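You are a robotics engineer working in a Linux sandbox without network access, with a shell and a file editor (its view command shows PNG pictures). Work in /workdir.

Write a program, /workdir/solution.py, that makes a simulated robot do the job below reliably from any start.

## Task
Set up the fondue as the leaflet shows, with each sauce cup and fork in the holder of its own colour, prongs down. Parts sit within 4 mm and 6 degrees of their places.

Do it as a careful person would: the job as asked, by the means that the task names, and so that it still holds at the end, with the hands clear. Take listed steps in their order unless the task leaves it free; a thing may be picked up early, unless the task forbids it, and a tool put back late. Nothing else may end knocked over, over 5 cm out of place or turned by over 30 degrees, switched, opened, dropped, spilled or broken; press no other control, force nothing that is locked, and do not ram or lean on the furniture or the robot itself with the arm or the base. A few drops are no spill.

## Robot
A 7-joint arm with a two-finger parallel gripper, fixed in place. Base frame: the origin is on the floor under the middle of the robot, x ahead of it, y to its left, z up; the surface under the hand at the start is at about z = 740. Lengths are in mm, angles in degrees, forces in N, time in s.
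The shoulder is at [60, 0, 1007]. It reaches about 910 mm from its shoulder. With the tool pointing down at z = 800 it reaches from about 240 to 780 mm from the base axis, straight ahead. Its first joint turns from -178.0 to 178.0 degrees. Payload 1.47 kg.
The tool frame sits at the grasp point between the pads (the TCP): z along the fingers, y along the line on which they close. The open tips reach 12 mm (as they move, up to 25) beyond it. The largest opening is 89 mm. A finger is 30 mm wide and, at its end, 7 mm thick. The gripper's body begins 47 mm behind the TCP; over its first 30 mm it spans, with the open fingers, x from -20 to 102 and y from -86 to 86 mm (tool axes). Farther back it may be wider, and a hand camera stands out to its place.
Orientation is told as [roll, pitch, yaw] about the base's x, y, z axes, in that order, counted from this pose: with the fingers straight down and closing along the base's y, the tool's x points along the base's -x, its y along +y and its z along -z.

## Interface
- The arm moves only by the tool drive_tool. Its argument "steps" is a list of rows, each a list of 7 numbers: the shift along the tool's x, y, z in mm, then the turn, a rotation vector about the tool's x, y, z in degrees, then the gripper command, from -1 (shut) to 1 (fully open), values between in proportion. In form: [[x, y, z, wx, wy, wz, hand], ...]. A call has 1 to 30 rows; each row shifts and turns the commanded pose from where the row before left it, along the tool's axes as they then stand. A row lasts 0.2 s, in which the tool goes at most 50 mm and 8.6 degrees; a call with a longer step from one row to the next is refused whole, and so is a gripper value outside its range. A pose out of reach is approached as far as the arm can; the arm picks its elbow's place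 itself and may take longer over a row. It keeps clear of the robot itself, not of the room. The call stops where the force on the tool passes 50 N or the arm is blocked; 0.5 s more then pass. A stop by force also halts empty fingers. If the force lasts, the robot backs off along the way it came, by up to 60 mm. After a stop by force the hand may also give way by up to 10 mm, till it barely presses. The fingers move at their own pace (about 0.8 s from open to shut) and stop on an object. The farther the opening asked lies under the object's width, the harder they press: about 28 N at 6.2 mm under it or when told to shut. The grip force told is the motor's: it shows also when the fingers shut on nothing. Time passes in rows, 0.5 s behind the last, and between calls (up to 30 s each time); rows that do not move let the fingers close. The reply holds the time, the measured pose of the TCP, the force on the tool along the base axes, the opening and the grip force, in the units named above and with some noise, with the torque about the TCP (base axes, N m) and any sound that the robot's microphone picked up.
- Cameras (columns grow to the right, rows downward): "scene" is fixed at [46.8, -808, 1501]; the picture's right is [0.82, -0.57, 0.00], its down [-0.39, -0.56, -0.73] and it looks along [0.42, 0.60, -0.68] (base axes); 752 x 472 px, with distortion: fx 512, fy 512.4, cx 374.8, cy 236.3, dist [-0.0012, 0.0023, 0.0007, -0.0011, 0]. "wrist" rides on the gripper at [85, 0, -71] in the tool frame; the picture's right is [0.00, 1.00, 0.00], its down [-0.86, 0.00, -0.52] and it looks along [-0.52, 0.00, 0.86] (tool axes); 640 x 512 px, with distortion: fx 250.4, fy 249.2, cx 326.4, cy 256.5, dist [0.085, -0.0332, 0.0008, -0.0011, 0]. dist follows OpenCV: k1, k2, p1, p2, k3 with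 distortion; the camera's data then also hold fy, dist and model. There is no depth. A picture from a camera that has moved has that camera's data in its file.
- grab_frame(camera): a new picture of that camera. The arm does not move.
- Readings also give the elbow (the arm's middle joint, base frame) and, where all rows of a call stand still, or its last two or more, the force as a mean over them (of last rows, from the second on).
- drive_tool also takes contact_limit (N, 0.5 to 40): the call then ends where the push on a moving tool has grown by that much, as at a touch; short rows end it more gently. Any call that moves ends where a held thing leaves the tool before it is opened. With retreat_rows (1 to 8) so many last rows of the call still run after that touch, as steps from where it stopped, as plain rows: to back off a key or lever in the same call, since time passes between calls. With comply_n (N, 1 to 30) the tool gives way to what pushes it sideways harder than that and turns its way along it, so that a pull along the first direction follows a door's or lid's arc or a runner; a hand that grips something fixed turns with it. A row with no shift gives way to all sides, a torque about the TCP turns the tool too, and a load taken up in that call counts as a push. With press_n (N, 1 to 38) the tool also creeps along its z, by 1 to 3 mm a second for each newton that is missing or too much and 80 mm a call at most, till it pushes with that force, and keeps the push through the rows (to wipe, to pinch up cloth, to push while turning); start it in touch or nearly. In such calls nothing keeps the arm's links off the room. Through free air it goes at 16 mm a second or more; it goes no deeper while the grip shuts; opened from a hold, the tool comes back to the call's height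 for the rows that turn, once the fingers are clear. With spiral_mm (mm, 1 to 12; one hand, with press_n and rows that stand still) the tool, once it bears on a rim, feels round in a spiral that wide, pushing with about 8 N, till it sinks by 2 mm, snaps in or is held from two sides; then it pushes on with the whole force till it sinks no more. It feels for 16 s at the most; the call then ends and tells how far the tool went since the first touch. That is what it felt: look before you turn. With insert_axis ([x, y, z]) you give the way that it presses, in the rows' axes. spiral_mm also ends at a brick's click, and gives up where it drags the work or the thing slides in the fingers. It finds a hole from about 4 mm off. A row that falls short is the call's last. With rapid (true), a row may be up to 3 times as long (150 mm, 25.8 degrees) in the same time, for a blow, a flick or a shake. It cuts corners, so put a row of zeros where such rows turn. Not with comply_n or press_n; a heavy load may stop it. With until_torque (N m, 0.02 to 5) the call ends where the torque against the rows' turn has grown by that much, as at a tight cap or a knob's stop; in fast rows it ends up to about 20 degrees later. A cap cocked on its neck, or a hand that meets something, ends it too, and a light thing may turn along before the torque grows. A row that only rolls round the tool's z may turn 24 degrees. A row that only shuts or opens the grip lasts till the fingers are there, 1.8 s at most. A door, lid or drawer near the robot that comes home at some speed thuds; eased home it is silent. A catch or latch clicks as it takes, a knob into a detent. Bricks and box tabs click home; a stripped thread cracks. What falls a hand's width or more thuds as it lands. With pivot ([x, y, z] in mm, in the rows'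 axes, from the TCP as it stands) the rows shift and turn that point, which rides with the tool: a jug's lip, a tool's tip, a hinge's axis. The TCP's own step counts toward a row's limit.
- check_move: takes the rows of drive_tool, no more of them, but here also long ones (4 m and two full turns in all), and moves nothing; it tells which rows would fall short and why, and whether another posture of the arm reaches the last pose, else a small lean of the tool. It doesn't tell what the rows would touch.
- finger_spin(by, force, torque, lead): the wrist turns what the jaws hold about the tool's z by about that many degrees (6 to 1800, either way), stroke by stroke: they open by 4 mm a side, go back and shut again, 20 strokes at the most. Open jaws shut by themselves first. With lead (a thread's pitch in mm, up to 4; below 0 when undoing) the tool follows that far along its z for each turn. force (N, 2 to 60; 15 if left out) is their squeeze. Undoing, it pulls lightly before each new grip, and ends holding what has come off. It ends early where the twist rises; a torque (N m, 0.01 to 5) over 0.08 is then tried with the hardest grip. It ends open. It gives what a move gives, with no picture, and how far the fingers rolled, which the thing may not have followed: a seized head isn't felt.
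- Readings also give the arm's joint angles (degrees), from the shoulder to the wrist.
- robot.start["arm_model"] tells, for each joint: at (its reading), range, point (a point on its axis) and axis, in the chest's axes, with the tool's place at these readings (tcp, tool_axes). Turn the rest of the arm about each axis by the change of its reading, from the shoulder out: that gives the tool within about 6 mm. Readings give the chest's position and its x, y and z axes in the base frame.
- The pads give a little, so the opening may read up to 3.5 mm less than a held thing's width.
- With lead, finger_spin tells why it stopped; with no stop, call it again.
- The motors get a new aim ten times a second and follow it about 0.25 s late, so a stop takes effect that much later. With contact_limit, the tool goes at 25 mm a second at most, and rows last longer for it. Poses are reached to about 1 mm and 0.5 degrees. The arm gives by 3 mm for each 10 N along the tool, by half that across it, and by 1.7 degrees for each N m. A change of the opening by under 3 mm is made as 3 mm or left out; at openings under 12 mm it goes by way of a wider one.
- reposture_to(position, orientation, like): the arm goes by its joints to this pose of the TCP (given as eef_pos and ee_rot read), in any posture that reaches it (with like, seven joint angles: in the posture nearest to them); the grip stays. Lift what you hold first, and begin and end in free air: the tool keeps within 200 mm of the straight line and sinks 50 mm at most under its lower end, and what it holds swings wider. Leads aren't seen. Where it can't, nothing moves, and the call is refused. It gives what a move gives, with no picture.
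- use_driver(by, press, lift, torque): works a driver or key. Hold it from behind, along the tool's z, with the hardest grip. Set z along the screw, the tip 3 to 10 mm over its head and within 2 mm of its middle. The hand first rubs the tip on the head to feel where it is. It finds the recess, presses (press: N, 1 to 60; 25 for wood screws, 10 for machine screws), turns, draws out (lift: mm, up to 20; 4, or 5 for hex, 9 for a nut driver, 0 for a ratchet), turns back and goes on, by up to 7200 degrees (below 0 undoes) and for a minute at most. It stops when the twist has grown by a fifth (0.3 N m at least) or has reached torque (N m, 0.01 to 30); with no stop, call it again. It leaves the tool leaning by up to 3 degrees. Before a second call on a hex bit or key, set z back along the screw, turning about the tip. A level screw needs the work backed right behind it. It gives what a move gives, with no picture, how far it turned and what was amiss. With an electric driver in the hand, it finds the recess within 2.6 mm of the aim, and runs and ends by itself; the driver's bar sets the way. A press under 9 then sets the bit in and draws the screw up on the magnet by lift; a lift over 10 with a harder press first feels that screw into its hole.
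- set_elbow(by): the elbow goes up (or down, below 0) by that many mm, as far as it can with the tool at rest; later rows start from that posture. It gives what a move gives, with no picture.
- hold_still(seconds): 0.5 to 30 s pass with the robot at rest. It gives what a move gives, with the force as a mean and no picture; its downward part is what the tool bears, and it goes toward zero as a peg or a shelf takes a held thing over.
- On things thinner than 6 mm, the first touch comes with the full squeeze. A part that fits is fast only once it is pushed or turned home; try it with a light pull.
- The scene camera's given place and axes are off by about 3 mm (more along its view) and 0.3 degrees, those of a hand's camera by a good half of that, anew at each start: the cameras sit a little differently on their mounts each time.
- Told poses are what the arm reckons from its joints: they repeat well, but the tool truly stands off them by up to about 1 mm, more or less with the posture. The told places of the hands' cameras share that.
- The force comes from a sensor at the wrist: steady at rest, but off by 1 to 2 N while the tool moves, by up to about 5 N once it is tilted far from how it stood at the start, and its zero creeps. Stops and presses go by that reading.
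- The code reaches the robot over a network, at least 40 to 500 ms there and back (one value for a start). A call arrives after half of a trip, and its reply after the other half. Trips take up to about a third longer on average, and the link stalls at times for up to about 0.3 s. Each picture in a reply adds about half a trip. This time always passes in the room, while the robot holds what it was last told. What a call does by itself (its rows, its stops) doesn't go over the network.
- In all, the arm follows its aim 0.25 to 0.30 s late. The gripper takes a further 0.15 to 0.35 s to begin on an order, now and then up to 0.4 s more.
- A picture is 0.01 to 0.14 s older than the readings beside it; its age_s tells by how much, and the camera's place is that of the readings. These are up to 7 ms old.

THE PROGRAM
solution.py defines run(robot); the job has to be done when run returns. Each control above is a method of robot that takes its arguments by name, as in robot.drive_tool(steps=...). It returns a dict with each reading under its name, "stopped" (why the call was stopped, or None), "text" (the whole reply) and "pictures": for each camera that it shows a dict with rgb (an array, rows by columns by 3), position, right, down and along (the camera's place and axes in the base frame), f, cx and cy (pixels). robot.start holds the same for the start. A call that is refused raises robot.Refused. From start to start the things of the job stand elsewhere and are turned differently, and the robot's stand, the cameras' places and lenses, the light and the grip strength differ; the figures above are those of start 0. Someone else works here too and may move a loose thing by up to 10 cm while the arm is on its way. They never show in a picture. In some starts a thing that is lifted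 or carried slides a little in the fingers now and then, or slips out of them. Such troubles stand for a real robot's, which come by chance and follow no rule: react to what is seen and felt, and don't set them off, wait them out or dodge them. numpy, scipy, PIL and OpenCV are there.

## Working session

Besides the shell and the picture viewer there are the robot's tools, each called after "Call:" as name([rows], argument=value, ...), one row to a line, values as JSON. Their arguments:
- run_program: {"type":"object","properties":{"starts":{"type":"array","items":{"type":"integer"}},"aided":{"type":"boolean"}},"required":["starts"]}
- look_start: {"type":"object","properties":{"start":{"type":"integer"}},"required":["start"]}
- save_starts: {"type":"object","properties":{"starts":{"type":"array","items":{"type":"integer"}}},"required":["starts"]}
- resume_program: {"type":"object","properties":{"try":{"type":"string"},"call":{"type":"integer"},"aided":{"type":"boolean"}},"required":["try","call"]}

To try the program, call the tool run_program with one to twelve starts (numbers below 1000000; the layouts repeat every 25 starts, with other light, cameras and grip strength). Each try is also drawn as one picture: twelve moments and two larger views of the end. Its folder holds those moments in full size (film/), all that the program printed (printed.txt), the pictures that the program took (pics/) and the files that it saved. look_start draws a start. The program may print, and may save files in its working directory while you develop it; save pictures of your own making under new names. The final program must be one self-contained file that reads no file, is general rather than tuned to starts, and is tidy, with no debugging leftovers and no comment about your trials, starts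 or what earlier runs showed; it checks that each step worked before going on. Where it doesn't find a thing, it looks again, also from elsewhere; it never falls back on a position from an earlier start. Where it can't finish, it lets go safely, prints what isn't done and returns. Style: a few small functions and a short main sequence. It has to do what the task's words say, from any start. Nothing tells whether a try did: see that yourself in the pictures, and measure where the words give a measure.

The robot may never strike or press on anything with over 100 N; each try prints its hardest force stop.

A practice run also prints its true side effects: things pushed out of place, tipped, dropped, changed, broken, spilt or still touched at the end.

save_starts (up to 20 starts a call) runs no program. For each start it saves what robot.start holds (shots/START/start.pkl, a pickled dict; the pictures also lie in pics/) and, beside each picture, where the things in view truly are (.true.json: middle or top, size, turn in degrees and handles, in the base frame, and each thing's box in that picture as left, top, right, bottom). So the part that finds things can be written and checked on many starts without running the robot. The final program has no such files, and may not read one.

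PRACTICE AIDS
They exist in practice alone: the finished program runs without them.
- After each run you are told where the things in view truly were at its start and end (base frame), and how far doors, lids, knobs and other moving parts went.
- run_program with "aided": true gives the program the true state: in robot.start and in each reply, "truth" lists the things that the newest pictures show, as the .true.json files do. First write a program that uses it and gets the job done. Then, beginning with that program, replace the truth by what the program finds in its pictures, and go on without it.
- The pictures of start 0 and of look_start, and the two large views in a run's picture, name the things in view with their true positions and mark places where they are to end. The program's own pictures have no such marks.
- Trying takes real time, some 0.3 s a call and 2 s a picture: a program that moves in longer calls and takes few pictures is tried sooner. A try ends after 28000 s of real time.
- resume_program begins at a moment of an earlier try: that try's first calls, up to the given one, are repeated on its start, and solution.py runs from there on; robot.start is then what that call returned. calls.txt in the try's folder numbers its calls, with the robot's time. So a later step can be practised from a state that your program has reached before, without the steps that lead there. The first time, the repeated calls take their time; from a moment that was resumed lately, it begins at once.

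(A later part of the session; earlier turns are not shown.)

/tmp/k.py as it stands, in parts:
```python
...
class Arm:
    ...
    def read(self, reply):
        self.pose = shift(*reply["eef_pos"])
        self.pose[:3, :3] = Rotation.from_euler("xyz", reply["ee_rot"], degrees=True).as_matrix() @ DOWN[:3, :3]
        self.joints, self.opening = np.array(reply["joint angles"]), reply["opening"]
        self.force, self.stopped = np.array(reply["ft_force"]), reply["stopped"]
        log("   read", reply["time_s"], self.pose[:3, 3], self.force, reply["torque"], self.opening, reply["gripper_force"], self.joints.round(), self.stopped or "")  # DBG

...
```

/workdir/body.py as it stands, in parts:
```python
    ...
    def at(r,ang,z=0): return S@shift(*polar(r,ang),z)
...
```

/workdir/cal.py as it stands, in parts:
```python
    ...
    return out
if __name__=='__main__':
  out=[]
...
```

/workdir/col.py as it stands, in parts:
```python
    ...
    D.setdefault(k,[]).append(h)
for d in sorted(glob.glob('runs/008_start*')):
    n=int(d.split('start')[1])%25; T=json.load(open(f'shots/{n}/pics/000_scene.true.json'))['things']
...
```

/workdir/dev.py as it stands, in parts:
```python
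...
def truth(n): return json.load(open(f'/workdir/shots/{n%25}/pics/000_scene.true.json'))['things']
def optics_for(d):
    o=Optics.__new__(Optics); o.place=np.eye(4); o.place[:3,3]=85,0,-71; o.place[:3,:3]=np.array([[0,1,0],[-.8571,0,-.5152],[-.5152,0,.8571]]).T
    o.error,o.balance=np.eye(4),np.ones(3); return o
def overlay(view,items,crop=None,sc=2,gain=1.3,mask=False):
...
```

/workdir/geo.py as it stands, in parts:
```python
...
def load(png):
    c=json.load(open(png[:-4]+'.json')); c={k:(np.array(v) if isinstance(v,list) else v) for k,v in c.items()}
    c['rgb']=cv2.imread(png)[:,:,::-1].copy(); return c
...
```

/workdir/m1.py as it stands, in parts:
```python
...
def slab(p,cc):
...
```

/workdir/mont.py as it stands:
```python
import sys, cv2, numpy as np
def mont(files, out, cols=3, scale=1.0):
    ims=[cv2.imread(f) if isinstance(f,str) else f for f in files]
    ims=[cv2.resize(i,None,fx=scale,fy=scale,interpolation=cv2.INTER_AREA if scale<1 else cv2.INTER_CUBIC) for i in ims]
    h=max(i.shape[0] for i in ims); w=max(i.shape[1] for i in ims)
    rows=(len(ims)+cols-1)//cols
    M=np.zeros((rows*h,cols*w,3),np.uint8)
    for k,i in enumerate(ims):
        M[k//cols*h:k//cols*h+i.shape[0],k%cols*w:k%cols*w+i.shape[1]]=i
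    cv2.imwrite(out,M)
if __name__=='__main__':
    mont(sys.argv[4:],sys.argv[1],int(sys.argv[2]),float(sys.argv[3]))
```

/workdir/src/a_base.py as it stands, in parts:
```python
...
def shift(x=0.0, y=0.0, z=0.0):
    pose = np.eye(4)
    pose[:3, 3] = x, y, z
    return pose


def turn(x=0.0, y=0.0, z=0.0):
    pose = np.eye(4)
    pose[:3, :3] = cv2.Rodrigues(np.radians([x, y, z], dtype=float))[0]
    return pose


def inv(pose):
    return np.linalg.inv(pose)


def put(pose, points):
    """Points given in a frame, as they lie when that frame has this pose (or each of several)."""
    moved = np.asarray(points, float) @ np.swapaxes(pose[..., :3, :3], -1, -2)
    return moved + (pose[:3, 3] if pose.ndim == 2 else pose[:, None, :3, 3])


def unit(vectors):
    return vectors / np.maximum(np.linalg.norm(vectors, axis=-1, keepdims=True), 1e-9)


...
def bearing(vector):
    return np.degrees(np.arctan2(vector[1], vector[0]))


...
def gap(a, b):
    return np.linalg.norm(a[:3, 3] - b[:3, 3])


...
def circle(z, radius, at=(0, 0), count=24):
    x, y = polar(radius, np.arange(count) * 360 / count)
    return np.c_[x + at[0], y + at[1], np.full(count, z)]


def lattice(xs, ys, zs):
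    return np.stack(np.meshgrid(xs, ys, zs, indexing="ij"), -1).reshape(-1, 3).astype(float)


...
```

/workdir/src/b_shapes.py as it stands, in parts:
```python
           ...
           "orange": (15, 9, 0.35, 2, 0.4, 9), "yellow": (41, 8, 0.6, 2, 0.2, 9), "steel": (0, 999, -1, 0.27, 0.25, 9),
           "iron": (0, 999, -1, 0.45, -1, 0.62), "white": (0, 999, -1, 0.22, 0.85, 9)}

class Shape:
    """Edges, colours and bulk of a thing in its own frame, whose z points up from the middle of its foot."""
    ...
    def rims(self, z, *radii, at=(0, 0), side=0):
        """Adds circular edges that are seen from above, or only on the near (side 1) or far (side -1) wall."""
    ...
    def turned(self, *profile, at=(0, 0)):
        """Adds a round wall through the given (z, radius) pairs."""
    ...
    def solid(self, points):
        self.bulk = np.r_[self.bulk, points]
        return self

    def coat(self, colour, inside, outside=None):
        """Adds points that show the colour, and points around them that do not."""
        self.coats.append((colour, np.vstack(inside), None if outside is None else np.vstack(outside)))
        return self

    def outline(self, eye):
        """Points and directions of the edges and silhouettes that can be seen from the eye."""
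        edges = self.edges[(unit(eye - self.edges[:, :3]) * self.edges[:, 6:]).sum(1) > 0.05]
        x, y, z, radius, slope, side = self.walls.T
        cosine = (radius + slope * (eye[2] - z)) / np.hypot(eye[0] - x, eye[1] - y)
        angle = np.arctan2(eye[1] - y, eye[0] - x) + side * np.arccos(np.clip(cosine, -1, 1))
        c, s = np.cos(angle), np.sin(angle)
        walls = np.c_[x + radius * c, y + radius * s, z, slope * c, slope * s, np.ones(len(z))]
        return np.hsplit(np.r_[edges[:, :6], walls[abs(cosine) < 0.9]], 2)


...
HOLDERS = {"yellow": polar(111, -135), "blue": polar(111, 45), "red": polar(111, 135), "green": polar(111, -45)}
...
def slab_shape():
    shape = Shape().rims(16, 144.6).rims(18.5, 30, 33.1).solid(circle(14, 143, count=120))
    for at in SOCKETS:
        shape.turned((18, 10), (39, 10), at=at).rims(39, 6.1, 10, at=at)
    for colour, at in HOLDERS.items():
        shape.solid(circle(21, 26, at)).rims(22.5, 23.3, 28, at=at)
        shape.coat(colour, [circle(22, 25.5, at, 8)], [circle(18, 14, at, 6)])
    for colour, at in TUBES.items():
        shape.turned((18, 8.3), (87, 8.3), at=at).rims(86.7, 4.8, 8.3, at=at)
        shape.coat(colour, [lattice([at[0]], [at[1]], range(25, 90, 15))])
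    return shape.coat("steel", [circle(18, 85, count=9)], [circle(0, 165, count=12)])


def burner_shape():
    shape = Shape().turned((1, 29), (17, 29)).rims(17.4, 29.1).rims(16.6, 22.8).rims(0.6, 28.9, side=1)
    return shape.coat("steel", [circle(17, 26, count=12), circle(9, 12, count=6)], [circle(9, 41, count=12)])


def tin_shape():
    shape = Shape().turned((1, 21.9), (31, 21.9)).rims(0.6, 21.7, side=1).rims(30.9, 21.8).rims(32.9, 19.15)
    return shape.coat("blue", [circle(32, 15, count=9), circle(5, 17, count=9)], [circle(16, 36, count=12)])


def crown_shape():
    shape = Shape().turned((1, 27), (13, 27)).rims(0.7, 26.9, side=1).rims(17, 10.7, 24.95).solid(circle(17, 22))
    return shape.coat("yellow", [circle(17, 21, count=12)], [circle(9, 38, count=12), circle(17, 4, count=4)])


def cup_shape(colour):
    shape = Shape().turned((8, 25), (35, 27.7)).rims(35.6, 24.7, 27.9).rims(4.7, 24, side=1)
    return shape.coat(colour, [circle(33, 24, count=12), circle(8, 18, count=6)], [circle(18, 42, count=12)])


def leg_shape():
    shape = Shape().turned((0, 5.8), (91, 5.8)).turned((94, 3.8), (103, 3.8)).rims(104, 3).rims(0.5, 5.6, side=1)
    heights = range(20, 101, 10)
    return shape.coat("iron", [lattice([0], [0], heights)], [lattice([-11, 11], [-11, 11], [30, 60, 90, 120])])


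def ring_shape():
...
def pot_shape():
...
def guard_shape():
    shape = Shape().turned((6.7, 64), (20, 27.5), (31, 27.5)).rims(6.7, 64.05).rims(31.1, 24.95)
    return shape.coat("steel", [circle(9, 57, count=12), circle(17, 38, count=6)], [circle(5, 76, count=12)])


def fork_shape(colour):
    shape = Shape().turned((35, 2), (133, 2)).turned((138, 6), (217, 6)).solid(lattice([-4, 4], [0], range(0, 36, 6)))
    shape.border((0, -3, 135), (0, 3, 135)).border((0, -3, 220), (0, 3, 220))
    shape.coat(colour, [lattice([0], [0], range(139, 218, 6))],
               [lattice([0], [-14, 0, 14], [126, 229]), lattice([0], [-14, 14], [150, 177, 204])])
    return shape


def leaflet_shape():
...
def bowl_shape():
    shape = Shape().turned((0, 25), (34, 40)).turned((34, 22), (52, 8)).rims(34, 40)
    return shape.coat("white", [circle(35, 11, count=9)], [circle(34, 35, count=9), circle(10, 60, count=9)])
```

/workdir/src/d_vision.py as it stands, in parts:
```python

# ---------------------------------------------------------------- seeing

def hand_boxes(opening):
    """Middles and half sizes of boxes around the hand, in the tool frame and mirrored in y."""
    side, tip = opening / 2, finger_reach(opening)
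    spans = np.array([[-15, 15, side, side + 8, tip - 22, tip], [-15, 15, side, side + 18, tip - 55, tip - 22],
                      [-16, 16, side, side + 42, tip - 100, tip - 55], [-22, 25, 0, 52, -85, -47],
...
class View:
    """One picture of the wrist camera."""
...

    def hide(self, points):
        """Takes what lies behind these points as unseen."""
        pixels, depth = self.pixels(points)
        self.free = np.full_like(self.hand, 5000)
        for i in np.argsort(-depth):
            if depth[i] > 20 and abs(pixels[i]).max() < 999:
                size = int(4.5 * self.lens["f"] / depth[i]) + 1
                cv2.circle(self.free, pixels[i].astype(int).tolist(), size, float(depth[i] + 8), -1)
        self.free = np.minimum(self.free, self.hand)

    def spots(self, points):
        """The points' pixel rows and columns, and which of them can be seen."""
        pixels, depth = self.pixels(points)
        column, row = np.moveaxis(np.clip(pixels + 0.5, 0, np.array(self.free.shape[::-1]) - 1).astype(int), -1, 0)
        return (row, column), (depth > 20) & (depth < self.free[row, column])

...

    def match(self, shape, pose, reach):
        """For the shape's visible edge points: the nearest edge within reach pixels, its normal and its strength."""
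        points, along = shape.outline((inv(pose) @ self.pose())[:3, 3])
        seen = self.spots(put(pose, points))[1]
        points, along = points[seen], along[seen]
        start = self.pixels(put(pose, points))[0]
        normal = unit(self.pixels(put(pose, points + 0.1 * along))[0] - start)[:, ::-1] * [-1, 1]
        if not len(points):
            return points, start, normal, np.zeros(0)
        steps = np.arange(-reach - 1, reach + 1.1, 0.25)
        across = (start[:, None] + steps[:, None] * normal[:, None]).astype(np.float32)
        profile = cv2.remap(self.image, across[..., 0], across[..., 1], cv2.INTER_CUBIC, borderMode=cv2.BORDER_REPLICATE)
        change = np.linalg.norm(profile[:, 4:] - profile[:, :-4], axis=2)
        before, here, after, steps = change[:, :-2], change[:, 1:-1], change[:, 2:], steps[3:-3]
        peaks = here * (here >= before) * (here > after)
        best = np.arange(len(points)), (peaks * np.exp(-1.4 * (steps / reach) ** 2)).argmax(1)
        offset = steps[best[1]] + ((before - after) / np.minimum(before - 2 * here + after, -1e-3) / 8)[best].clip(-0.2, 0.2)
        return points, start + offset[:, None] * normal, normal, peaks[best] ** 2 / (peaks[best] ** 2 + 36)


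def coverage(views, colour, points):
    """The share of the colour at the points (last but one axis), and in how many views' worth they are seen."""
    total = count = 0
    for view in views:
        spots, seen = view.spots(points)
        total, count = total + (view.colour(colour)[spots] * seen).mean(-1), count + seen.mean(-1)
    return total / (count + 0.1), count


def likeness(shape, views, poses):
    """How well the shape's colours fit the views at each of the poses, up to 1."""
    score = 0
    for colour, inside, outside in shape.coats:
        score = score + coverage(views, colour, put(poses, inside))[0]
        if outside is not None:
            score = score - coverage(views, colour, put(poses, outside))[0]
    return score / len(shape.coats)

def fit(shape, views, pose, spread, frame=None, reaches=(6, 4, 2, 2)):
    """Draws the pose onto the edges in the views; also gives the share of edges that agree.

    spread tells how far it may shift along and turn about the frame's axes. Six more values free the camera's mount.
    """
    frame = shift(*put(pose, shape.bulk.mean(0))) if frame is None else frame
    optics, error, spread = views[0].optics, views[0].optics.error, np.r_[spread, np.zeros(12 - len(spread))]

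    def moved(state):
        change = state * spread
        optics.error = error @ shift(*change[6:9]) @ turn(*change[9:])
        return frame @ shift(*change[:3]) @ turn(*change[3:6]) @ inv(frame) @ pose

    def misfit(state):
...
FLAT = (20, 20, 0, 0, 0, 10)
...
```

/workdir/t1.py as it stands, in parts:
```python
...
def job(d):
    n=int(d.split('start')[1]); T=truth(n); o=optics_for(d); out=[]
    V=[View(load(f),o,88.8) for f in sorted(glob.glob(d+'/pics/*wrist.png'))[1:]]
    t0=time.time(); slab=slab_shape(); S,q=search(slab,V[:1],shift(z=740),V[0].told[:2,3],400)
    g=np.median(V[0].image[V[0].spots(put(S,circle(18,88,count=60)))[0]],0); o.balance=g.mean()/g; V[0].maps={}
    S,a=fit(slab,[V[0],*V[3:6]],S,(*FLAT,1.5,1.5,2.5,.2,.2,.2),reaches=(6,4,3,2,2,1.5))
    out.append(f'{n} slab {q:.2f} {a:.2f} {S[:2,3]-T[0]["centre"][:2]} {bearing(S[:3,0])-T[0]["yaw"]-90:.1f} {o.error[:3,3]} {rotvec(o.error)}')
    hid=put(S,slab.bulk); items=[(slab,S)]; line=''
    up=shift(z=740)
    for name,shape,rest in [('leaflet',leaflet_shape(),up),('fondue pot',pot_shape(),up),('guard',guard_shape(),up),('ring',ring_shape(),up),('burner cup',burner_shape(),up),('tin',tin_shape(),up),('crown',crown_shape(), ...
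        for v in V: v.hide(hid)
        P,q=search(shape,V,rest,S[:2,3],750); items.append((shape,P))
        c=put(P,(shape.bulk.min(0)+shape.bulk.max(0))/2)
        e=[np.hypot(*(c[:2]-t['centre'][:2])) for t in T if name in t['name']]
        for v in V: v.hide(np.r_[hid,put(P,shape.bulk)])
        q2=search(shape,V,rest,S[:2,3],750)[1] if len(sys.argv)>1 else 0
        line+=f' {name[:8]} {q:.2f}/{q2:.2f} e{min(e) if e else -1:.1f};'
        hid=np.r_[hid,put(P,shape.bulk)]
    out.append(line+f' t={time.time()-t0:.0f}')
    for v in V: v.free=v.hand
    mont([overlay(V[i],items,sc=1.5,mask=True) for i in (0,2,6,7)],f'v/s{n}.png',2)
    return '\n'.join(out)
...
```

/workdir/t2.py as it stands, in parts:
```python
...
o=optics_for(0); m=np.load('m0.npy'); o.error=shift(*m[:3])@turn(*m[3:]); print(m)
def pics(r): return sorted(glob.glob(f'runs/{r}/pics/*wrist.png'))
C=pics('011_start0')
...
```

```bash
cd /workdir
python3 - <<'E'
import json,collections
c=collections.Counter()
for n in range(25):
    for f in ('scene','wrist'):
        for t in json.load(open(f'/workdir/shots/{n}/pics/000_{f}.true.json'))['things']: c[t['name'],tuple(t['size'])]+=1
for k,v in c.items(): print(k,v)
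E
python3 - <<'E'
s=open('/workdir/src/d_vision.py').read()
a=s.index('    def hide(');b=s.index('    def spots(')
s=s[:a]+'''    def hide(self, points, slack=8):
        """Takes what lies more than the slack behind these points as unseen."""
        pixels, depth = self.pixels(points)
        self.free = np.full_like(self.hand, 5000)
        shown = np.flatnonzero((depth > 20) & (abs(pixels - [320, 256]).max(1) < 350))
        for i in shown[np.argsort(-depth[shown])]:
            size = int(4.2 * self.lens["f"] / depth[i]) + 1
            cv2.circle(self.free, pixels[i].astype(int).tolist(), size, float(depth[i] + slack), -1)
        self.free = np.minimum(self.free, self.hand)

'''+s[b:]
a=s.index('    def match(');b=s.index('        if not len(points):')
s=s[:a]+'''    def contour(self, shape, pose):
        """The shape's visible edge points, their pixels and the edge's normal there."""
        points, along = shape.outline((inv(pose) @ self.pose())[:3, 3])
        seen = self.spots(put(pose, points))[1]
        points, along = points[seen], along[seen]
        start = self.pixels(put(pose, points))[0]
        return points, start, unit(self.pixels(put(pose, points + 0.1 * along))[0] - start)[:, ::-1] * [-1, 1]

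    def alignment(self, shape, pose, trials):
        """How well the picture's edges run along the shape's at each of the trial poses near the given one."""
        if "edges" not in self.maps:
            slope = ((cv2.Sobel(self.image, -1, 1, 0) + 1j * cv2.Sobel(self.image, -1, 0, 1)) ** 2).sum(2)
            slope /= abs(slope) + 1200
            self.maps["edges"] = cv2.GaussianBlur(slope.real, (0, 0), 1.5) + 1j * cv2.GaussianBlur(slope.imag, (0, 0), 1.5)
        points, _, normal = self.contour(shape, pose)
        spots, seen = self.spots(put(trials, points))
        return ((self.maps["edges"][spots] * (normal @ [1, -1j]) ** 2).real * seen).sum(-1) / (len(points) + 5)

    def match(self, shape, pose, reach):
        """For the shape's visible edge points: the nearest edge within reach pixels, its normal and its strength."""
        points, start, normal = self.contour(shape, pose)
'''+s[b:]
s=s.replace("return total / (count + 0.1), count","return total / np.maximum(count, 0.5), count")
a=s.index('FLAT = ')
s=s[:a]+'''def motions(states):
    """Poses from rows of shifts and rotation vectors."""
    poses = np.tile(np.eye(4), (len(states), 1, 1))
    poses[:, :3, :3], poses[:, :3, 3] = Rotation.from_rotvec(states[:, 3:], degrees=True).as_matrix(), states[:, :3]
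    return poses


def climb(rate, states, step):
    """Breeds the states towards a high rating, with ever smaller random steps; the best come first."""
    scores = rate(states)
    for size in np.geomspace(1, 0.08, 20):
        best = np.argsort(-scores)[:int(40 + 400 * size ** 2)]
        states, scores = states[best], scores[best]
        trials = states + RANDOM.normal(0, size, states.shape) * step
        trial_scores = rate(trials)
        states, scores = np.where((trial_scores > scores)[:, None], trials, states), np.maximum(trial_scores, scores)
    return states[np.argsort(-scores)]


def settle(shape, views, pose, spread, frame=None):
    """The best pose within the spread of a guess, and its score."""
    frame = shift(*put(pose, shape.middle())) if frame is None else frame

    def poses(states):
        return frame @ motions(states * spread) @ inv(frame) @ pose

    def rate(states):
        edges = np.mean([view.alignment(shape, pose, poses(states)) for view in views], 0)
        return edges + 0.3 * likeness(shape, views, poses(states)) - 0.01 * (states ** 2).sum(1)

    best = poses(climb(rate, RANDOM.normal(0, 1, (1200, 6)) * RANDOM.uniform(0, 1.5, (1200, 1)), 0.5)[:1])[0]
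    best, agreement = fit(shape, views, best, np.minimum(spread, 2), frame, (3, 2, 2))
    return best, agreement * likeness(shape, views, best)


def search(shape, views, rest, middle, reach):
    """The best pose of a shape that rests as given within reach of a point, and its score."""
    colour, inside, _ = shape.coats[0]
    rest = shift(*-put(rest, inside.mean(0))[:2]) @ rest
    states = RANDOM.uniform(-1, 1, (100000, 6)) * [reach, reach, 0, 0, 0, 180] + [*middle[:2], 0, 0, 0, 0]
    hits = coverage(views, colour, put(motions(states) @ rest, inside[[0, len(inside) // 3]]))[0]
    states = states[np.argsort(-hits - RANDOM.uniform(0, 0.5, len(hits)))[:6000]]
    states = climb(lambda trials: likeness(shape, views, motions(trials) @ rest), states, np.array([12, 12, 0, 0, 0, 25]))
    poses = motions(np.stack([states, states + [0, 0, 0, 0, 0, 180]], 1).reshape(-1, 6)) @ rest
    found = []
    while len(found) < 4 and len(poses):
        pose, agreement = fit(shape, views, poses[0], FLAT)
        found.append((pose, agreement * likeness(shape, views, pose)))
        middles = put(poses, shape.middle()[None])[:, 0]
        poses = poses[np.linalg.norm(middles - middles[0], axis=1) > 8]
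    return max(found, key=lambda candidate: candidate[1])
'''
s=s.replace("shift(*put(pose, shape.bulk.mean(0)))","shift(*put(pose, shape.middle()))")
s=s.replace("# ---------------------------------------------------------------- seeing\n","# ---------------------------------------------------------------- seeing\n\nFLAT = np.array([20, 20, 0, 0, 0, 10])\nRANDOM = np.random.default_rng(0)\n\n")
open('/workdir/src/d_vision.py','w').write(s)
s=open('/workdir/src/b_shapes.py').read()
s=s.replace('''    def outline(self, eye):''','''    def middle(self):
        return np.array([0, 0, self.bulk[:, 2].max() / 2])

    def outline(self, eye):''')
s=s.replace('''    shape = Shape().turned((0, 25), (34, 40)).turned((34, 22), (52, 8)).rims(34, 40)
    return shape.coat("white", [circle(35, 11, count=9)], [circle(34, 35, count=9), circle(10, 60, count=9)])''','''    shape = Shape().turned((0, 25), (34, 37.5)).rims(34, 37.5).solid(lattice(*[range(-18, 19, 6)] * 2, [50]))
    return shape.coat("white", [circle(30, 11, count=9)], [circle(34, 35, count=9), circle(10, 60, count=9)])''')
open('/workdir/src/b_shapes.py','w').write(s)
E
sed -i 's/for v in V: v.hide(hid)/for v in V: v.hide(hid,-6)/; s/v.hide(np.r_\[hid,put(P,shape.bulk)\])/v.hide(np.r_[hid,put(P,shape.bulk)],-6)/' t1.py; export OMP_NUM_THREADS=1; time python3 t1.py 2nd
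```

```text
('soapstone fondue slab', (290.0, 290.0, 88.0)) 50
('burner cup', (58.0, 58.0, 18.0)) 50
('fuel tin', (44.0, 44.0, 32.0)) 50
('burner crown', (53.0, 53.0, 17.0)) 50
('iron leg', (12.0, 12.0, 105.0)) 150
('pot ring', (134.0, 131.0, 16.0)) 50
('fondue pot', (172.0, 124.0, 74.0)) 50
('splash guard', (126.0, 126.0, 32.0)) 50
('green sauce cup', (54.0, 54.0, 36.0)) 50
('red sauce cup', (54.0, 54.0, 36.0)) 50
('blue sauce cup', (54.0, 54.0, 36.0)) 50
('yellow sauce cup', (54.0, 54.0, 36.0)) 50
('blue fondue fork', (12.0, 12.0, 220.0)) 50
('yellow fondue fork', (12.0, 12.0, 220.0)) 50
101 slab 0.64 0.72 [-0.81  0.19] -0.0 [-0.76  3.7   0.14] [-0.11  0.03  0.2 ]
 leaflet 0.39/0.23 e-1.0; fondue p 0.38/0.08 e1.0; guard 0.66/0.22 e1.5; ring 0.58/0.14 e18.1; burner c 0.62/0.66 e1.1; tin 0.66/0.45 e0.3; crown 0.52/0.23 e1.2; yellow s 0.58/0.49 e0.9; blue sau 0.52/0.55 e1.6; red sauc 0.52/0.53 e1.1; green sa 0.44/0.34 e0.7; yellow f 0.75/0.08 e1.6; blue fon 0.72/0.12 e1.2; red fond 0.66/0.15 e-1.0; green fo 0.61/0.09 e-1.0; leg 0.57/0.58 e0.7; leg 0.60/0.53 e0.9; leg 0.52/0.22 e0.9; bowl 0.33/0.23 e-1.0; t=17
103 slab 0.52 0.70 [0.34 0.28] -0.1 [ 1.2   0.22 -2.66] [-0.    0.15  0.22]
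 leaflet 0.39/0.28 e-1.0; fondue p 0.43/0.14 e1.4; guard 0.74/0.19 e0.2; ring 0.17/0.55 e373.5; burner c 0.22/0.23 e176.2; tin 0.64/0.20 e1.1; crown 0.62/0.29 e1.0; yellow s 0.51/0.15 e0.7; blue sau 0.62/0.24 e0.5; red sauc 0.43/0.41 e0.5; green sa 0.50/0.25 e0.4; yellow f 0.71/0.12 e2.2; blue fon 0.80/0.18 e1.5; red fond 0.71/0.11 e-1.0; green fo 0.65/0.06 e-1.0; leg 0.59/0.50 e0.4; leg 0.49/0.44 e0.5; leg 0.45/0.24 e0.6; bowl 0.45/0.40 e-1.0; t=17
105 slab 0.61 0.72 [0.58 0.01] 0.5 [-0.18  0.26  0.28] [-0.03 -0.05  0.23]
 leaflet 0.72/0.18 e-1.0; fondue p 0.35/0.13 e0.3; guard 0.75/0.26 e0.2; ring 0.54/0.17 e19.0; burner c 0.63/0.65 e0.8; tin 0.64/0.19 e0.9; crown 0.64/0.22 e0.6; yellow s 0.53/0.43 e0.6; blue sau 0.55/0.62 e0.9; red sauc 0.50/0.69 e0.4; green sa 0.51/0.28 e0.3; yellow f 0.65/0.11 e0.5; blue fon 0.70/0.12 e3.6; red fond 0.67/0.14 e-1.0; green fo 0.61/0.08 e-1.0; leg 0.54/0.54 e0.5; leg 0.54/0.53 e0.8; leg 0.54/0.28 e0.4; bowl 0.26/0.23 e-1.0; t=17
106 slab 0.64 0.76 [-0.4   0.91] 0.4 [ 1.62  0.67 -0.85] [-0.09  0.31  0.11]
 leaflet 0.37/0.33 e-1.0; fondue p 0.51/0.13 e1.1; guard 0.73/0.17 e0.8; ring 0.55/0.18 e17.0; burner c 0.28/0.27 e201.1; tin 0.70/0.67 e0.9; crown 0.71/0.24 e0.9; yellow s 0.51/0.25 e0.7; blue sau 0.71/0.16 e0.2; red sauc 0.52/0.65 e1.0; green sa 0.51/0.27 e0.3; yellow f 0.74/0.13 e2.2; blue fon 0.73/0.13 e2.4; red fond 0.65/0.13 e-1.0; green fo 0.69/0.12 e-1.0; leg 0.33/0.51 e471.3; leg 0.50/0.49 e1.1; leg 0.51/0.48 e0.9; bowl 0.39/0.31 e-1.0; t=16
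110 slab 0.62 0.70 [ 0.22 -0.95] -0.4 [0.42 0.3  0.92] [0.03 0.2  0.07]
 leaflet 0.65/0.21 e-1.0; fondue p 0.50/0.06 e0.9; guard 0.20/0.27 e340.6; ring 0.65/0.18 e19.1; burner c 0.64/0.24 e1.5; tin 0.65/0.51 e1.0; crown 0.62/0.17 e1.8; yellow s 0.39/0.21 e2.3; blue sau 0.53/0.29 e1.7; red sauc 0.39/0.47 e2.1; green sa 0.54/0.34 e1.3; yellow f 0.69/0.10 e1.4; blue fon 0.71/0.10 e1.3; red fond 0.66/0.10 e-1.0; green fo 0.63/0.07 e-1.0; leg 0.54/0.57 e1.5; leg 0.58/0.59 e1.1; leg 0.61/0.17 e2.2; bowl 0.34/0.15 e-1.0; t=17
111 slab 0.66 0.76 [0.14 0.92] -0.5 [-0.17  1.71 -0.32] [-0.12  0.18  0.11]
 leaflet 0.37/0.24 e-1.0; fondue p 0.54/0.10 e0.9; guard 0.20/0.23 e518.7; ring 0.19/0.10 e446.6; burner c 0.75/0.75 e0.8; tin 0.65/0.58 e0.1; crown 0.56/0.22 e0.8; yellow s 0.52/0.19 e1.2; blue sau 0.50/0.57 e0.9; red sauc 0.50/0.52 e0.1; green sa 0.55/0.31 e0.3; yellow f 0.73/0.21 e2.7; blue fon 0.75/0.12 e3.0; red fond 0.71/0.12 e-1.0; green fo 0.68/0.11 e-1.0; leg 0.54/0.52 e0.6; leg 0.51/0.58 e1.1; leg 0.56/0.16 e0.9; bowl 0.33/0.24 e-1.0; t=17
114 slab 0.61 0.73 [ 0.16 -0.84] 0.1 [-0.56  1.66 -0.98] [-0.01  0.09 -0.2 ]
 leaflet 0.42/0.26 e-1.0; fondue p 0.46/0.07 e0.7; guard 0.71/0.25 e0.8; ring 0.19/0.21 e413.2; burner c 0.25/0.65 e459.1; tin 0.68/0.33 e2.0; crown 0.22/0.22 e856.4; yellow s 0.28/0.51 e4.4; blue sau 0.57/0.60 e1.0; red sauc 0.42/0.69 e0.9; green sa 0.50/0.36 e1.6; yellow f 0.72/0.15 e0.8; blue fon 0.71/0.10 e1.1; red fond 0.69/0.24 e-1.0; green fo 0.64/0.09 e-1.0; leg 0.53/0.50 e0.9; leg 0.50/0.53 e0.9; leg 0.53/0.33 e1.0; bowl 0.29/0.23 e-1.0; t=17
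117 slab 0.44 0.69 [-0.54  0.52] -0.4 [ 0.24  0.25 -5.51] [-0.05  0.19  0.03]
 leaflet 0.24/0.40 e-1.0; fondue p 0.54/0.07 e0.6; guard 0.73/0.25 e0.6; ring 0.54/0.13 e17.5; burner c 0.56/0.22 e0.5; tin 0.62/0.46 e1.0; crown 0.61/0.20 e1.0; yellow s 0.50/0.34 e0.3; blue sau 0.47/0.56 e0.8; red sauc 0.50/0.32 e0.9; green sa 0.40/0.34 e0.2; yellow f 0.73/0.09 e2.9; blue fon 0.65/0.10 e1.6; red fond 0.65/0.13 e-1.0; green fo 0.64/0.09 e-1.0; leg 0.57/0.52 e0.3; leg 0.56/0.44 e0.9; leg 0.47/0.22 e0.9; bowl 0.33/0.19 e-1.0; t=17
118 slab 0.61 0.76 [-0.01  0.1 ] -0.0 [ 0.18 -0.75 -1.86] [ 0.06  0.27 -0.01]
 leaflet 0.17/0.31 e-1.0; fondue p 0.59/0.06 e0.6; guard 0.78/0.19 e0.4; ring 0.20/0.57 e352.2; burner c 0.22/0.60 e194.1; tin 0.74/0.48 e1.1; crown 0.63/0.19 e1.2; yellow s 0.58/0.36 e0.1; blue sau 0.57/0.24 e0.6; red sauc 0.49/0.70 e0.8; green sa 0.52/0.37 e0.7; yellow f 0.72/0.10 e0.7; blue fon 0.75/0.20 e2.7; red fond 0.69/0.10 e-1.0; green fo 0.66/0.10 e-1.0; leg 0.58/0.49 e1.1; leg 0.49/0.51 e0.9; leg 0.49/0.05 e0.1; bowl 0.33/0.22 e-1.0; t=17
119 slab 0.65 0.72 [ 0.04 -0.9 ] 0.3 [-1.16 -0.26 -0.1 ] [-0.28  0.26 -0.04]
 leaflet 0.42/0.23 e-1.0; fondue p 0.49/0.06 e1.3; guard 0.72/0.22 e1.5; ring 0.59/0.16 e19.7; burner c 0.24/0.58 e236.1; tin 0.70/0.35 e2.0; crown 0.58/0.18 e1.9; yellow s 0.53/0.37 e2.9; blue sau 0.52/0.35 e1.1; red sauc 0.42/0.54 e1.3; green sa 0.46/0.38 e0.4; yellow f 0.71/0.09 e2.0; blue fon 0.73/0.11 e1.9; red fond 0.65/0.08 e-1.0; green fo 0.68/0.09 e-1.0; leg 0.58/0.49 e1.3; leg 0.47/0.50 e1.7; leg 0.50/0.22 e1.0; bowl 0.34/0.19 e-1.0; t=17
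121 slab 0.63 0.71 [-0.61  0.13] 0.3 [-2.34  0.27 -0.8 ] [0.06 0.2  0.13]
 leaflet 0.67/0.20 e-1.0; fondue p 0.51/0.11 e0.6; guard 0.59/0.14 e0.9; ring 0.64/0.11 e0.6; burner c 0.23/0.52 e217.4; tin 0.63/0.53 e0.9; crown 0.59/0.18 e0.5; yellow s 0.42/0.28 e0.5; blue sau 0.45/0.39 e0.6; red sauc 0.37/0.57 e1.1; green sa 0.42/0.34 e0.5; yellow f 0.70/0.14 e1.9; blue fon 0.68/0.10 e1.0; red fond 0.64/0.11 e-1.0; green fo 0.63/0.06 e-1.0; leg 0.06/0.17 e537.2; leg 0.12/0.52 e744.3; leg 0.51/0.45 e0.8; bowl 0.40/0.14 e-1.0; t=17
123 slab 0.61 0.73 [0.17 0.29] 0.1 [0.12 1.18 0.47] [-0.11  0.24 -0.14]
 leaflet 0.50/0.79 e-1.0; fondue p 0.48/0.08 e0.6; guard 0.33/0.77 e497.6; ring 0.19/0.18 e436.5; burner c 0.29/0.29 e348.4; tin 0.67/0.27 e0.3; crown 0.59/0.24 e0.4; yellow s 0.65/0.35 e1.1; blue sau 0.50/0.54 e0.6; red sauc 0.53/0.44 e0.5; green sa 0.53/0.48 e0.4; yellow f 0.78/0.10 e2.0; blue fon 0.78/0.10 e2.2; red fond 0.67/0.12 e-1.0; green fo 0.49/0.07 e-1.0; leg 0.50/0.53 e1.4; leg 0.52/0.52 e1.4; leg 0.52/0.23 e1.1; bowl 0.42/0.24 e-1.0; t=17
real	1m44.955s
user	3m21.646s
sys	0m2.474s
```

```bash
cd /workdir && python3 - <<'E'
s=open('/workdir/src/d_vision.py').read()
a=s.index('def coverage(');b=s.index('def fit(')
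s=s[:a]+'''def coverage(views, colour, points):
    """The share of the colour at the points (last but one axis), over the views that show them."""
    total = count = 0
    for view in views:
        spots, seen = view.spots(points)
        total, count = total + (view.colour(colour)[spots] * seen).mean(-1), count + seen.mean(-1)
    return total / np.maximum(count, 0.5)


def likeness(shape, views, poses, stride=1):
    """How well the shape's colours fit the views at each of the poses, up to 1."""
    return sum(coverage(views, colour, put(poses, inside[::stride])) - coverage(views, colour, put(poses, outside[::stride]))
               for colour, inside, outside in shape.coats) / len(shape.coats)


'''+s[b:]
a=s.index('def climb(');b=s.index('def settle(')
s=s[:a]+'''def climb(rate, states, step):
    """Breeds the states towards a high rating with ever smaller random steps, keeping unlike ones; the best come first."""
    scores = rate(states)
    for size in np.geomspace(1, 0.06, 12):
        order = np.argsort(-scores)
        niches = np.unique(states[order] // np.maximum(2 * step, 0.1), axis=0, return_index=True)[1]
        best = order[np.sort(niches)[:int(24 + 150 * size ** 2)]]
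        trials = np.repeat(states[best], 6, axis=0)
        trials += RANDOM.normal(0, size, trials.shape) * step
        states, scores = np.r_[states[best], trials], np.r_[scores[best], rate(trials)]
    return states[np.argsort(-scores)]


'''+s[b:]
a=s.index('def search(')
s=s[:a]+'''def search(shape, views, rest, middle, reach, taken):
    """The best pose of a shape that rests as given within reach of a point but not at a taken one, and its score."""
    pivot = shape.coats[0][1].mean(0)
    rest = shift(*-put(rest, pivot)[:2]) @ rest
    states = RANDOM.uniform(-1, 1, (int(reach ** 2 / 7), 6)) * [reach, reach, 0, 0, 0, 180] + [*middle[:2], 0, 0, 0, 0]
    states = states[(np.hypot(*(states[:, :2] - middle[:2]).T) < reach) & (abs(np.hypot(*states[:, :2].T) - 570) < 380)]
    states = states[np.argsort(-likeness(shape, views, motions(states) @ rest, 4))[:3000]]
    states = climb(lambda trials: likeness(shape, views, motions(trials) @ rest), states, np.array([10, 10, 0, 0, 0, 30]))
    poses = motions(np.stack([states, states + [0, 0, 0, 0, 0, 180]], 1).reshape(-1, 6)) @ rest
    found = [(None, 0.0)]
    while len(found) < 6 and len(poses):
        pose, agreement = fit(shape, views, poses[0], FLAT)
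        if all(np.linalg.norm(put(pose, shape.middle()) - point) > 11 for point in taken):
            found.append((pose, agreement * likeness(shape, views, pose)))
        middles = put(poses, shape.middle()[None])[:, 0]
        poses = poses[np.linalg.norm(middles - middles[0], axis=1) > 8]
    return max(found, key=lambda candidate: candidate[1])
'''
open('/workdir/src/d_vision.py','w').write(s)
s=open('/workdir/src/b_shapes.py').read()
s=s.replace("def coat(self, colour, inside, outside=None):","def coat(self, colour, inside, outside):").replace("None if outside is None else np.vstack(outside)","np.vstack(outside)")
s=s.replace("shape.coat(colour, [lattice([at[0]], [at[1]], range(25, 90, 15))])","shape.coat(colour, [lattice([at[0]], [at[1]], range(25, 90, 15))], [circle(18, 24, at, 3)])")
open('/workdir/src/b_shapes.py','w').write(s)
E
cat > t1.py <<'E'
from dev import *
LYING=shift(z=762)@turn(y=-90)
def job(d):
    n=int(d.split('start')[1]); T=truth(n); o=optics_for(d); out=[]
    V=[View(load(f),o,88.8) for f in sorted(glob.glob(d+'/pics/*wrist.png'))[1:]]
    t0=time.time(); slab=slab_shape(); S,q=search(slab,V[:1],shift(z=740),V[0].told[:2,3],400,[])
    g=np.median(V[0].image[V[0].spots(put(S,circle(18,88,count=60)))[0]],0); o.balance=g.mean()/g; V[0].maps={}
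    S,a=fit(slab,[V[0],*V[3:6]],S,(*FLAT,1.5,1.5,2.5,.2,.2,.2),reaches=(6,4,3,2,2,1.5))
    out.append(f'{n} slab {q:.2f} {a:.2f} {S[:2,3]-T[0]["centre"][:2]} {bearing(S[:3,0])-T[0]["yaw"]-90:.1f} ')
    hid=put(S,slab.bulk); items=[(slab,S)]; line=''; taken=[]
    up=shift(z=740)
    for name,shape,rest in [('leaflet',leaflet_shape(),up),('fondue pot',pot_shape(),up),('guard',guard_shape(),up),('ring',ring_shape(),up),('burner cup',burner_shape(),up),('tin',tin_shape(),up),('crown',crown_shape(),up)]+[(c+' sauce',cup_shape(c),up) for c in HOLDERS]+[(c+' fondue',fork_shape(c),LYING) for c in HOLDERS]+[('leg',leg_shape(),shift(z=746))]*3+[('bowl',bowl_shape(),up)]:
        for v in V: v.hide(hid,-6)
        P,q=search(shape,V,rest,S[:2,3],750,taken); items.append((shape,P)); taken.append(put(P,shape.middle()))
        c=put(P,shape.middle())
        e=[abs(np.hypot(*(c[:2]-t['centre'][:2]))-10.5*(name=='ring')) for t in T if name in t['name']]
        q2=search(shape,V,rest,S[:2,3],750,taken)[1] if len(sys.argv)>1 else 0
        line+=f' {name[:3]} {q:.2f}'+f'/{q2:.2f}'*(q2>0)+(f' e{min(e):.0f};' if e and min(e)>2.5 else ';')
        if name in('leaflet','bowl'): L=inv(S)@P; line+=f'[{L[0,3]:.0f},{L[1,3]:.0f},{bearing(L[:3,0]):.0f}]'
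        hid=np.r_[hid,put(P,shape.bulk)]
    out.append(line+f' t={time.time()-t0:.0f}')
    for v in V: v.free=v.hand
    mont([overlay(V[i],items,sc=1.5,mask=True) for i in (0,2,6,7)],f'v/s{n}.png',2)
    return ''.join(out)
if __name__=='__main__':
    from multiprocessing import Pool
    cv2.setNumThreads(0)
    for r in Pool(2).imap(job,sorted(glob.glob('runs/008_start*'))[:int(os.environ.get('N',12))]): print(r,flush=True)
E
export OMP_NUM_THREADS=1; time python3 t1.py
```

```text
101 slab 0.61 0.73 [-0.81  0.19] 0.0  lea 0.68;[259,19,6] fon 0.37; gua 0.68; rin 0.57; bur 0.62; tin 0.68; cro 0.53; yel 0.56; blu 0.54; red 0.53; gre 0.43; yel 0.73 e3; blu 0.73 e3; red 0.66; gre 0.61; leg 0.58; leg 0.57; leg 0.53; bow 0.29;[247,-419,-172] t=10
103 slab 0.50 0.70 [0.34 0.28] -0.1  lea 0.78;[274,-81,-3] fon 0.41; gua 0.74; rin 0.55; bur 0.61; tin 0.64; cro 0.62; yel 0.50; blu 0.62; red 0.47; gre 0.50; yel 0.71; blu 0.79; red 0.71; gre 0.64; leg 0.58; leg 0.46; leg 0.45; bow 0.46;[254,-408,-57] t=10
105 slab 0.61 0.72 [0.57 0.01] 0.5  lea 0.73;[242,-2,5] fon 0.34; gua 0.73; rin 0.54; bur 0.63; tin 0.65; cro 0.64; yel 0.53; blu 0.55; red 0.52; gre 0.50; yel 0.71; blu 0.70 e3; red 0.67; gre 0.62; leg 0.55; leg 0.54; leg 0.53; bow 0.30;[173,-452,-23] t=10
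106 slab 0.62 0.76 [-0.4   0.91] 0.4  lea 0.81;[203,-26,-1] fon 0.51; gua 0.72; rin 0.17 e432; bur 0.66; tin 0.70; cro 0.71; yel 0.53; blu 0.70; red 0.54; gre 0.53; yel 0.73; blu 0.73; red 0.66; gre 0.69; leg 0.28 e471; leg 0.52; leg 0.50; bow 0.42;[245,-406,-151] t=10
110 slab 0.59 0.70 [ 0.22 -0.95] -0.4  lea 0.38;[-186,-380,-180] fon 0.50; gua 0.14 e1210; rin 0.64; bur 0.15 e949; tin 0.64; cro 0.62; yel 0.38; blu 0.51; red 0.37; gre 0.55; yel 0.69; blu 0.71; red 0.66; gre 0.63; leg 0.54; leg 0.60; leg 0.61; bow 0.34;[236,-438,-166] t=10
111 slab 0.55 0.76 [0.14 0.92] -0.5  lea 0.75;[272,25,-4] fon 0.57; gua 0.61; rin 0.18 e391; bur 0.75; tin 0.66; cro 0.58; yel 0.55; blu 0.51; red 0.50; gre 0.55; yel 0.75; blu 0.75; red 0.72; gre 0.68; leg 0.56; leg 0.52; leg 0.51; bow 0.32;[189,-458,-148] t=10
114 slab 0.59 0.73 [ 0.15 -0.84] 0.1  lea 0.46;[259,-1,3] fon 0.47; gua 0.70; rin 0.13 e433; bur 0.66; tin 0.70; cro 0.46; yel 0.42; blu 0.58; red 0.42; gre 0.50; yel 0.73; blu 0.71; red 0.69; gre 0.65; leg 0.53; leg 0.53; leg 0.50; bow 0.32;[136,-490,159] t=10
117 slab 0.41 0.69 [-0.55  0.52] -0.4  lea 0.75;[296,-90,-5] fon 0.54; gua 0.73; rin 0.54; bur 0.56; tin 0.64; cro 0.61; yel 0.52; blu 0.47; red 0.50; gre 0.39; yel 0.73 e3; blu 0.65; red 0.64; gre 0.64; leg 0.57; leg 0.55; leg 0.48; bow 0.32;[182,-479,145] t=10
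118 slab 0.59 0.76 [-0.    0.11] -0.0  lea 0.20;[-377,532,55] fon 0.60; gua 0.78; rin 0.14 e411; bur 0.62; tin 0.73; cro 0.64; yel 0.57; blu 0.57; red 0.49; gre 0.53; yel 0.73; blu 0.75; red 0.70; gre 0.67; leg 0.57; leg 0.50; leg 0.50; bow 0.33;[190,-465,-57] t=10
119 slab 0.63 0.72 [ 0.04 -0.9 ] 0.3  lea 0.27;[282,-66,9] fon 0.48; gua 0.72; rin 0.14 e369; bur 0.59; tin 0.69; cro 0.58; yel 0.53 e3; blu 0.54; red 0.42; gre 0.46; yel 0.71; blu 0.73; red 0.68; gre 0.68; leg 0.57; leg 0.50; leg 0.56; bow 0.26;[200,-471,42] t=9
121 slab 0.58 0.71 [-0.6   0.13] 0.3  lea 0.66;[236,-11,-1] fon 0.50; gua 0.59; rin 0.64; bur 0.21 e212; tin 0.65; cro 0.59; yel 0.44; blu 0.48; red 0.38; gre 0.41; yel 0.71; blu 0.71 e3; red 0.63; gre 0.63; leg 0.15 e732; leg 0.51; leg 0.46; bow 0.33;[233,-421,-102] t=11
123 slab 0.57 0.73 [0.17 0.28] 0.1  lea 0.69;[305,-101,-3] fon 0.48; gua 0.30 e412; rin 0.16 e410; bur 0.73; tin 0.66; cro 0.60; yel 0.67; blu 0.49; red 0.54; gre 0.54; yel 0.78; blu 0.78; red 0.67; gre 0.69; leg 0.53; leg 0.53; leg 0.58; bow 0.44;[230,-468,128] t=10
real	1m2.001s
user	2m0.028s
sys	0m1.788s
```

```bash
cd /workdir && cat > t3.py <<'E'
from dev import *
out=[]
for n,name,shape,z in [(106,'ring',ring_shape(),740),(111,'ring',ring_shape(),740),(118,'ring',ring_shape(),740),(106,'leg',leg_shape(),746),(110,'guard',guard_shape(),740),(110,'burner cup',burner_shape(),740),(121,'burner cup',burner_shape(),740),(123,'guard',guard_shape(),740)]:
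    d=f'runs/008_start{n}'; T=truth(n); o=optics_for(d)
    V=[View(load(f),o,88.8) for f in sorted(glob.glob(d+'/pics/*wrist.png'))[1:]]
    slab=slab_shape(); S=shift(*T[0]['centre'][:2],740)@turn(z=T[0]['yaw']+90)
    g=np.median(V[0].image[V[0].spots(put(S,circle(18,88,count=60)))[0]],0); o.balance=g.mean()/g
    for t in T:
        if name in t['name']:
            P=shift(*t['centre'][:2],z)@turn(z=t['yaw']+90)@shift(x=-10.5*(name=='ring'))
            P,a=fit(shape,V,P,FLAT)
            print(n,name,round(a,2),round(likeness(shape,V,P),2),[(round(float(coverage(V,c,put(P,i))),2),round(float(coverage(V,c,put(P,u))),2)) for c,i,u in shape.coats],np.hypot(*P[:2,3]).round(),(inv(S)@P)[:2,3])
    v=min(V,key=lambda v:gap(v.pose(),P)+1000*(1-v.spots(put(P,shape.bulk))[1].mean()))
    out.append(overlay(v,[(shape,P)],(put(P,shape.middle()),80),2.2))
mont(out,'v/a.png',4)
E
export OMP_NUM_THREADS=1; python3 t3.py; python3 - <<'E'
import sys; sys.path.insert(0,'/workdir')
from mont import mont
mont([f'/workdir/runs/008_start{n}/pics/003_wrist.png' for n in (110,114,118,119)],'/workdir/v/b.png',4,0.6)
E
```

```text
106 ring 0.48 0.68 [(0.65, 0.11), (0.82, 0.0)] 541.0 [-114.98  445.59]
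111 ring 0.55 0.57 [(0.67, 0.18), (0.74, 0.08)] 607.0 [-72.15 507.03]
118 ring 0.61 0.73 [(0.79, 0.17), (0.85, 0.0)] 550.0 [-94.37 481.05]
106 leg 0.54 0.75 [(0.99, 0.24)] 713.0 [ 151.94 -210.09]
106 leg 0.56 0.71 [(0.98, 0.27)] 738.0 [ 156.05 -260.75]
106 leg 0.56 0.87 [(1.0, 0.13)] 763.0 [ 157.31 -311.26]
110 guard 0.65 0.78 [(0.92, 0.14)] 772.0 [246.54 429.35]
110 burner cup 0.51 0.94 [(0.99, 0.05)] 693.0 [210.69 290.25]
121 burner cup 0.55 0.88 [(0.97, 0.1)] 628.0 [146.44 209.24]
123 guard 0.5 0.9 [(0.93, 0.03)] 777.0 [271.42 409.31]
```

View /workdir/v/a.png

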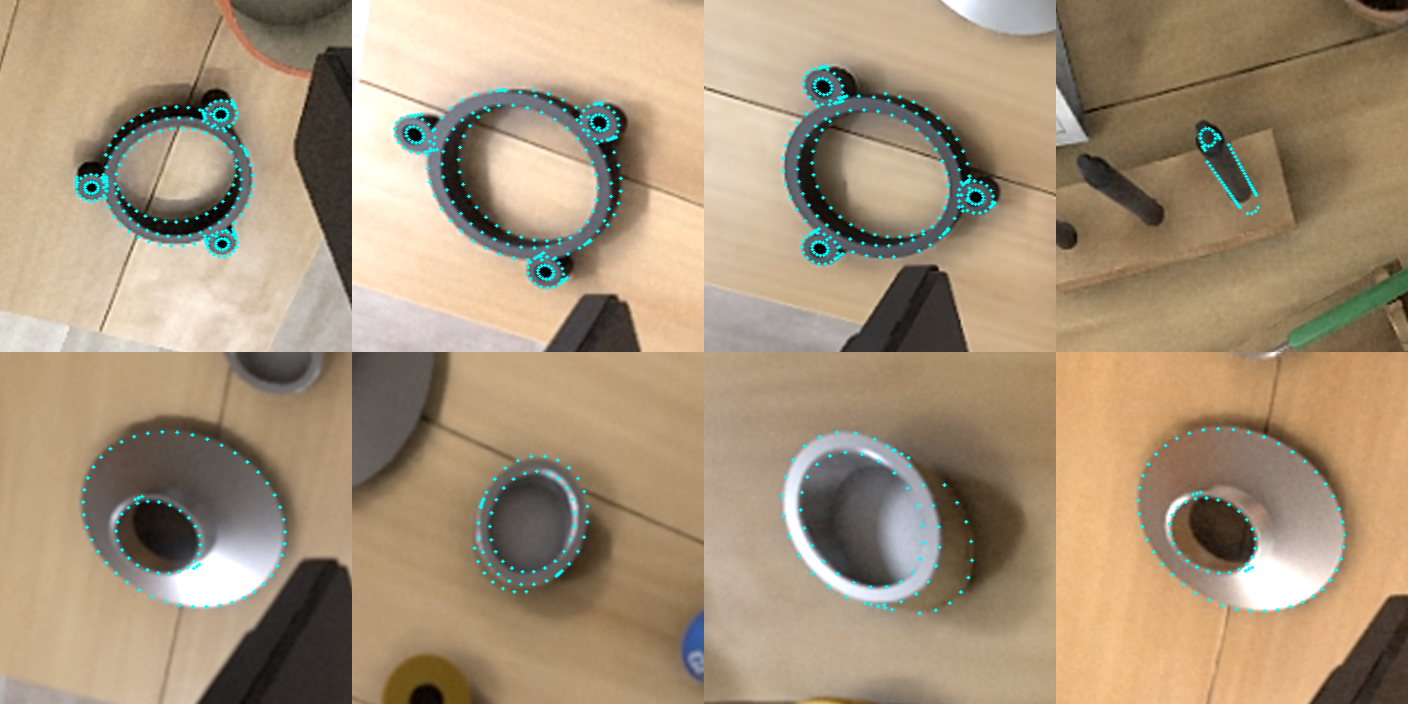

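View /workdir/v/b.png

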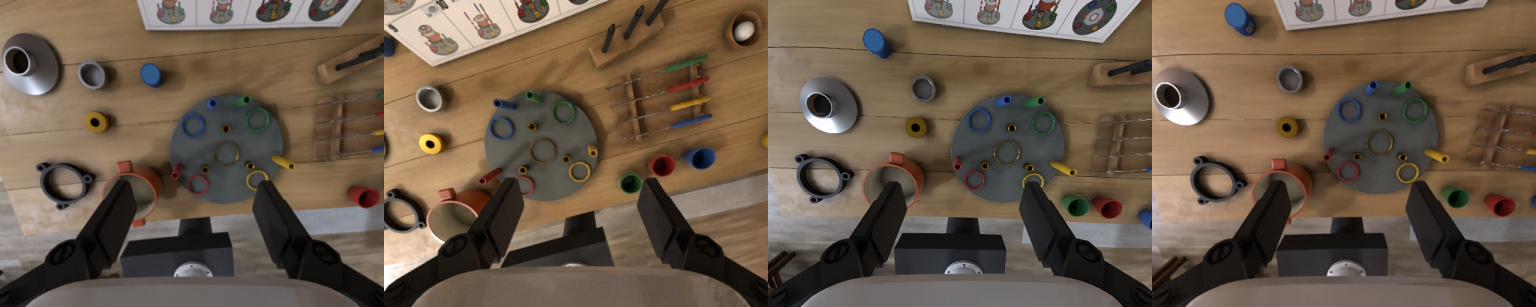

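```bash
cd /workdir && sed -i 's|return total / np.maximum(count, 0.5)|return (total + 0.2) / (count + 0.4)|; s|over the views that show them."""|over the views that show them; a half if none does."""|' src/d_vision.py && sed -i 's/"white": (0, 999, -1, 0.22, 0.85, 9)/"white": (0, 999, -1, 0.24, 0.7, 9)/; s/"iron": (0, 999, -1, 0.45, -1, 0.62)/"iron": (0, 999, -1, 0.45, -1, 0.66)/' src/b_shapes.py && export OMP_NUM_THREADS=1; time python3 t1.py 2
```

```text
multiprocessing.pool.RemoteTraceback: 
"""
Traceback (most recent call last):
  File "/workdir/t1.py", line 18, in job
    line+=f' {name[:3]} {q:.2f}'+f'/{q2:.2f}'*(q2>0)+(f' e{min(e):.0f};' if e and min(e)>2.5 else ';')
                                 ~~~~~~~~~~~~^^~~~~~
TypeError: can't multiply sequence by non-int of type 'numpy.bool'
"""

The above exception was the direct cause of the following exception:

Traceback (most recent call last):
  File "/workdir/t1.py", line 28, in <module>
    for r in Pool(2).imap(job,sorted(glob.glob('runs/008_start*'))[:int(os.environ.get('N',12))]): print(r,flush=True)
             ~~~~~~~~~~~~^^^^^^^^^^^^^^^^^^^^^^^^^^^^^^^^^^^^^^^^^^^^^^^^^^^^^^^^^^^^^^^^^^^^^^^^
TypeError: can't multiply sequence by non-int of type 'numpy.bool'

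real	0m2.167s
user	0m3.712s
sys	0m0.154s
```

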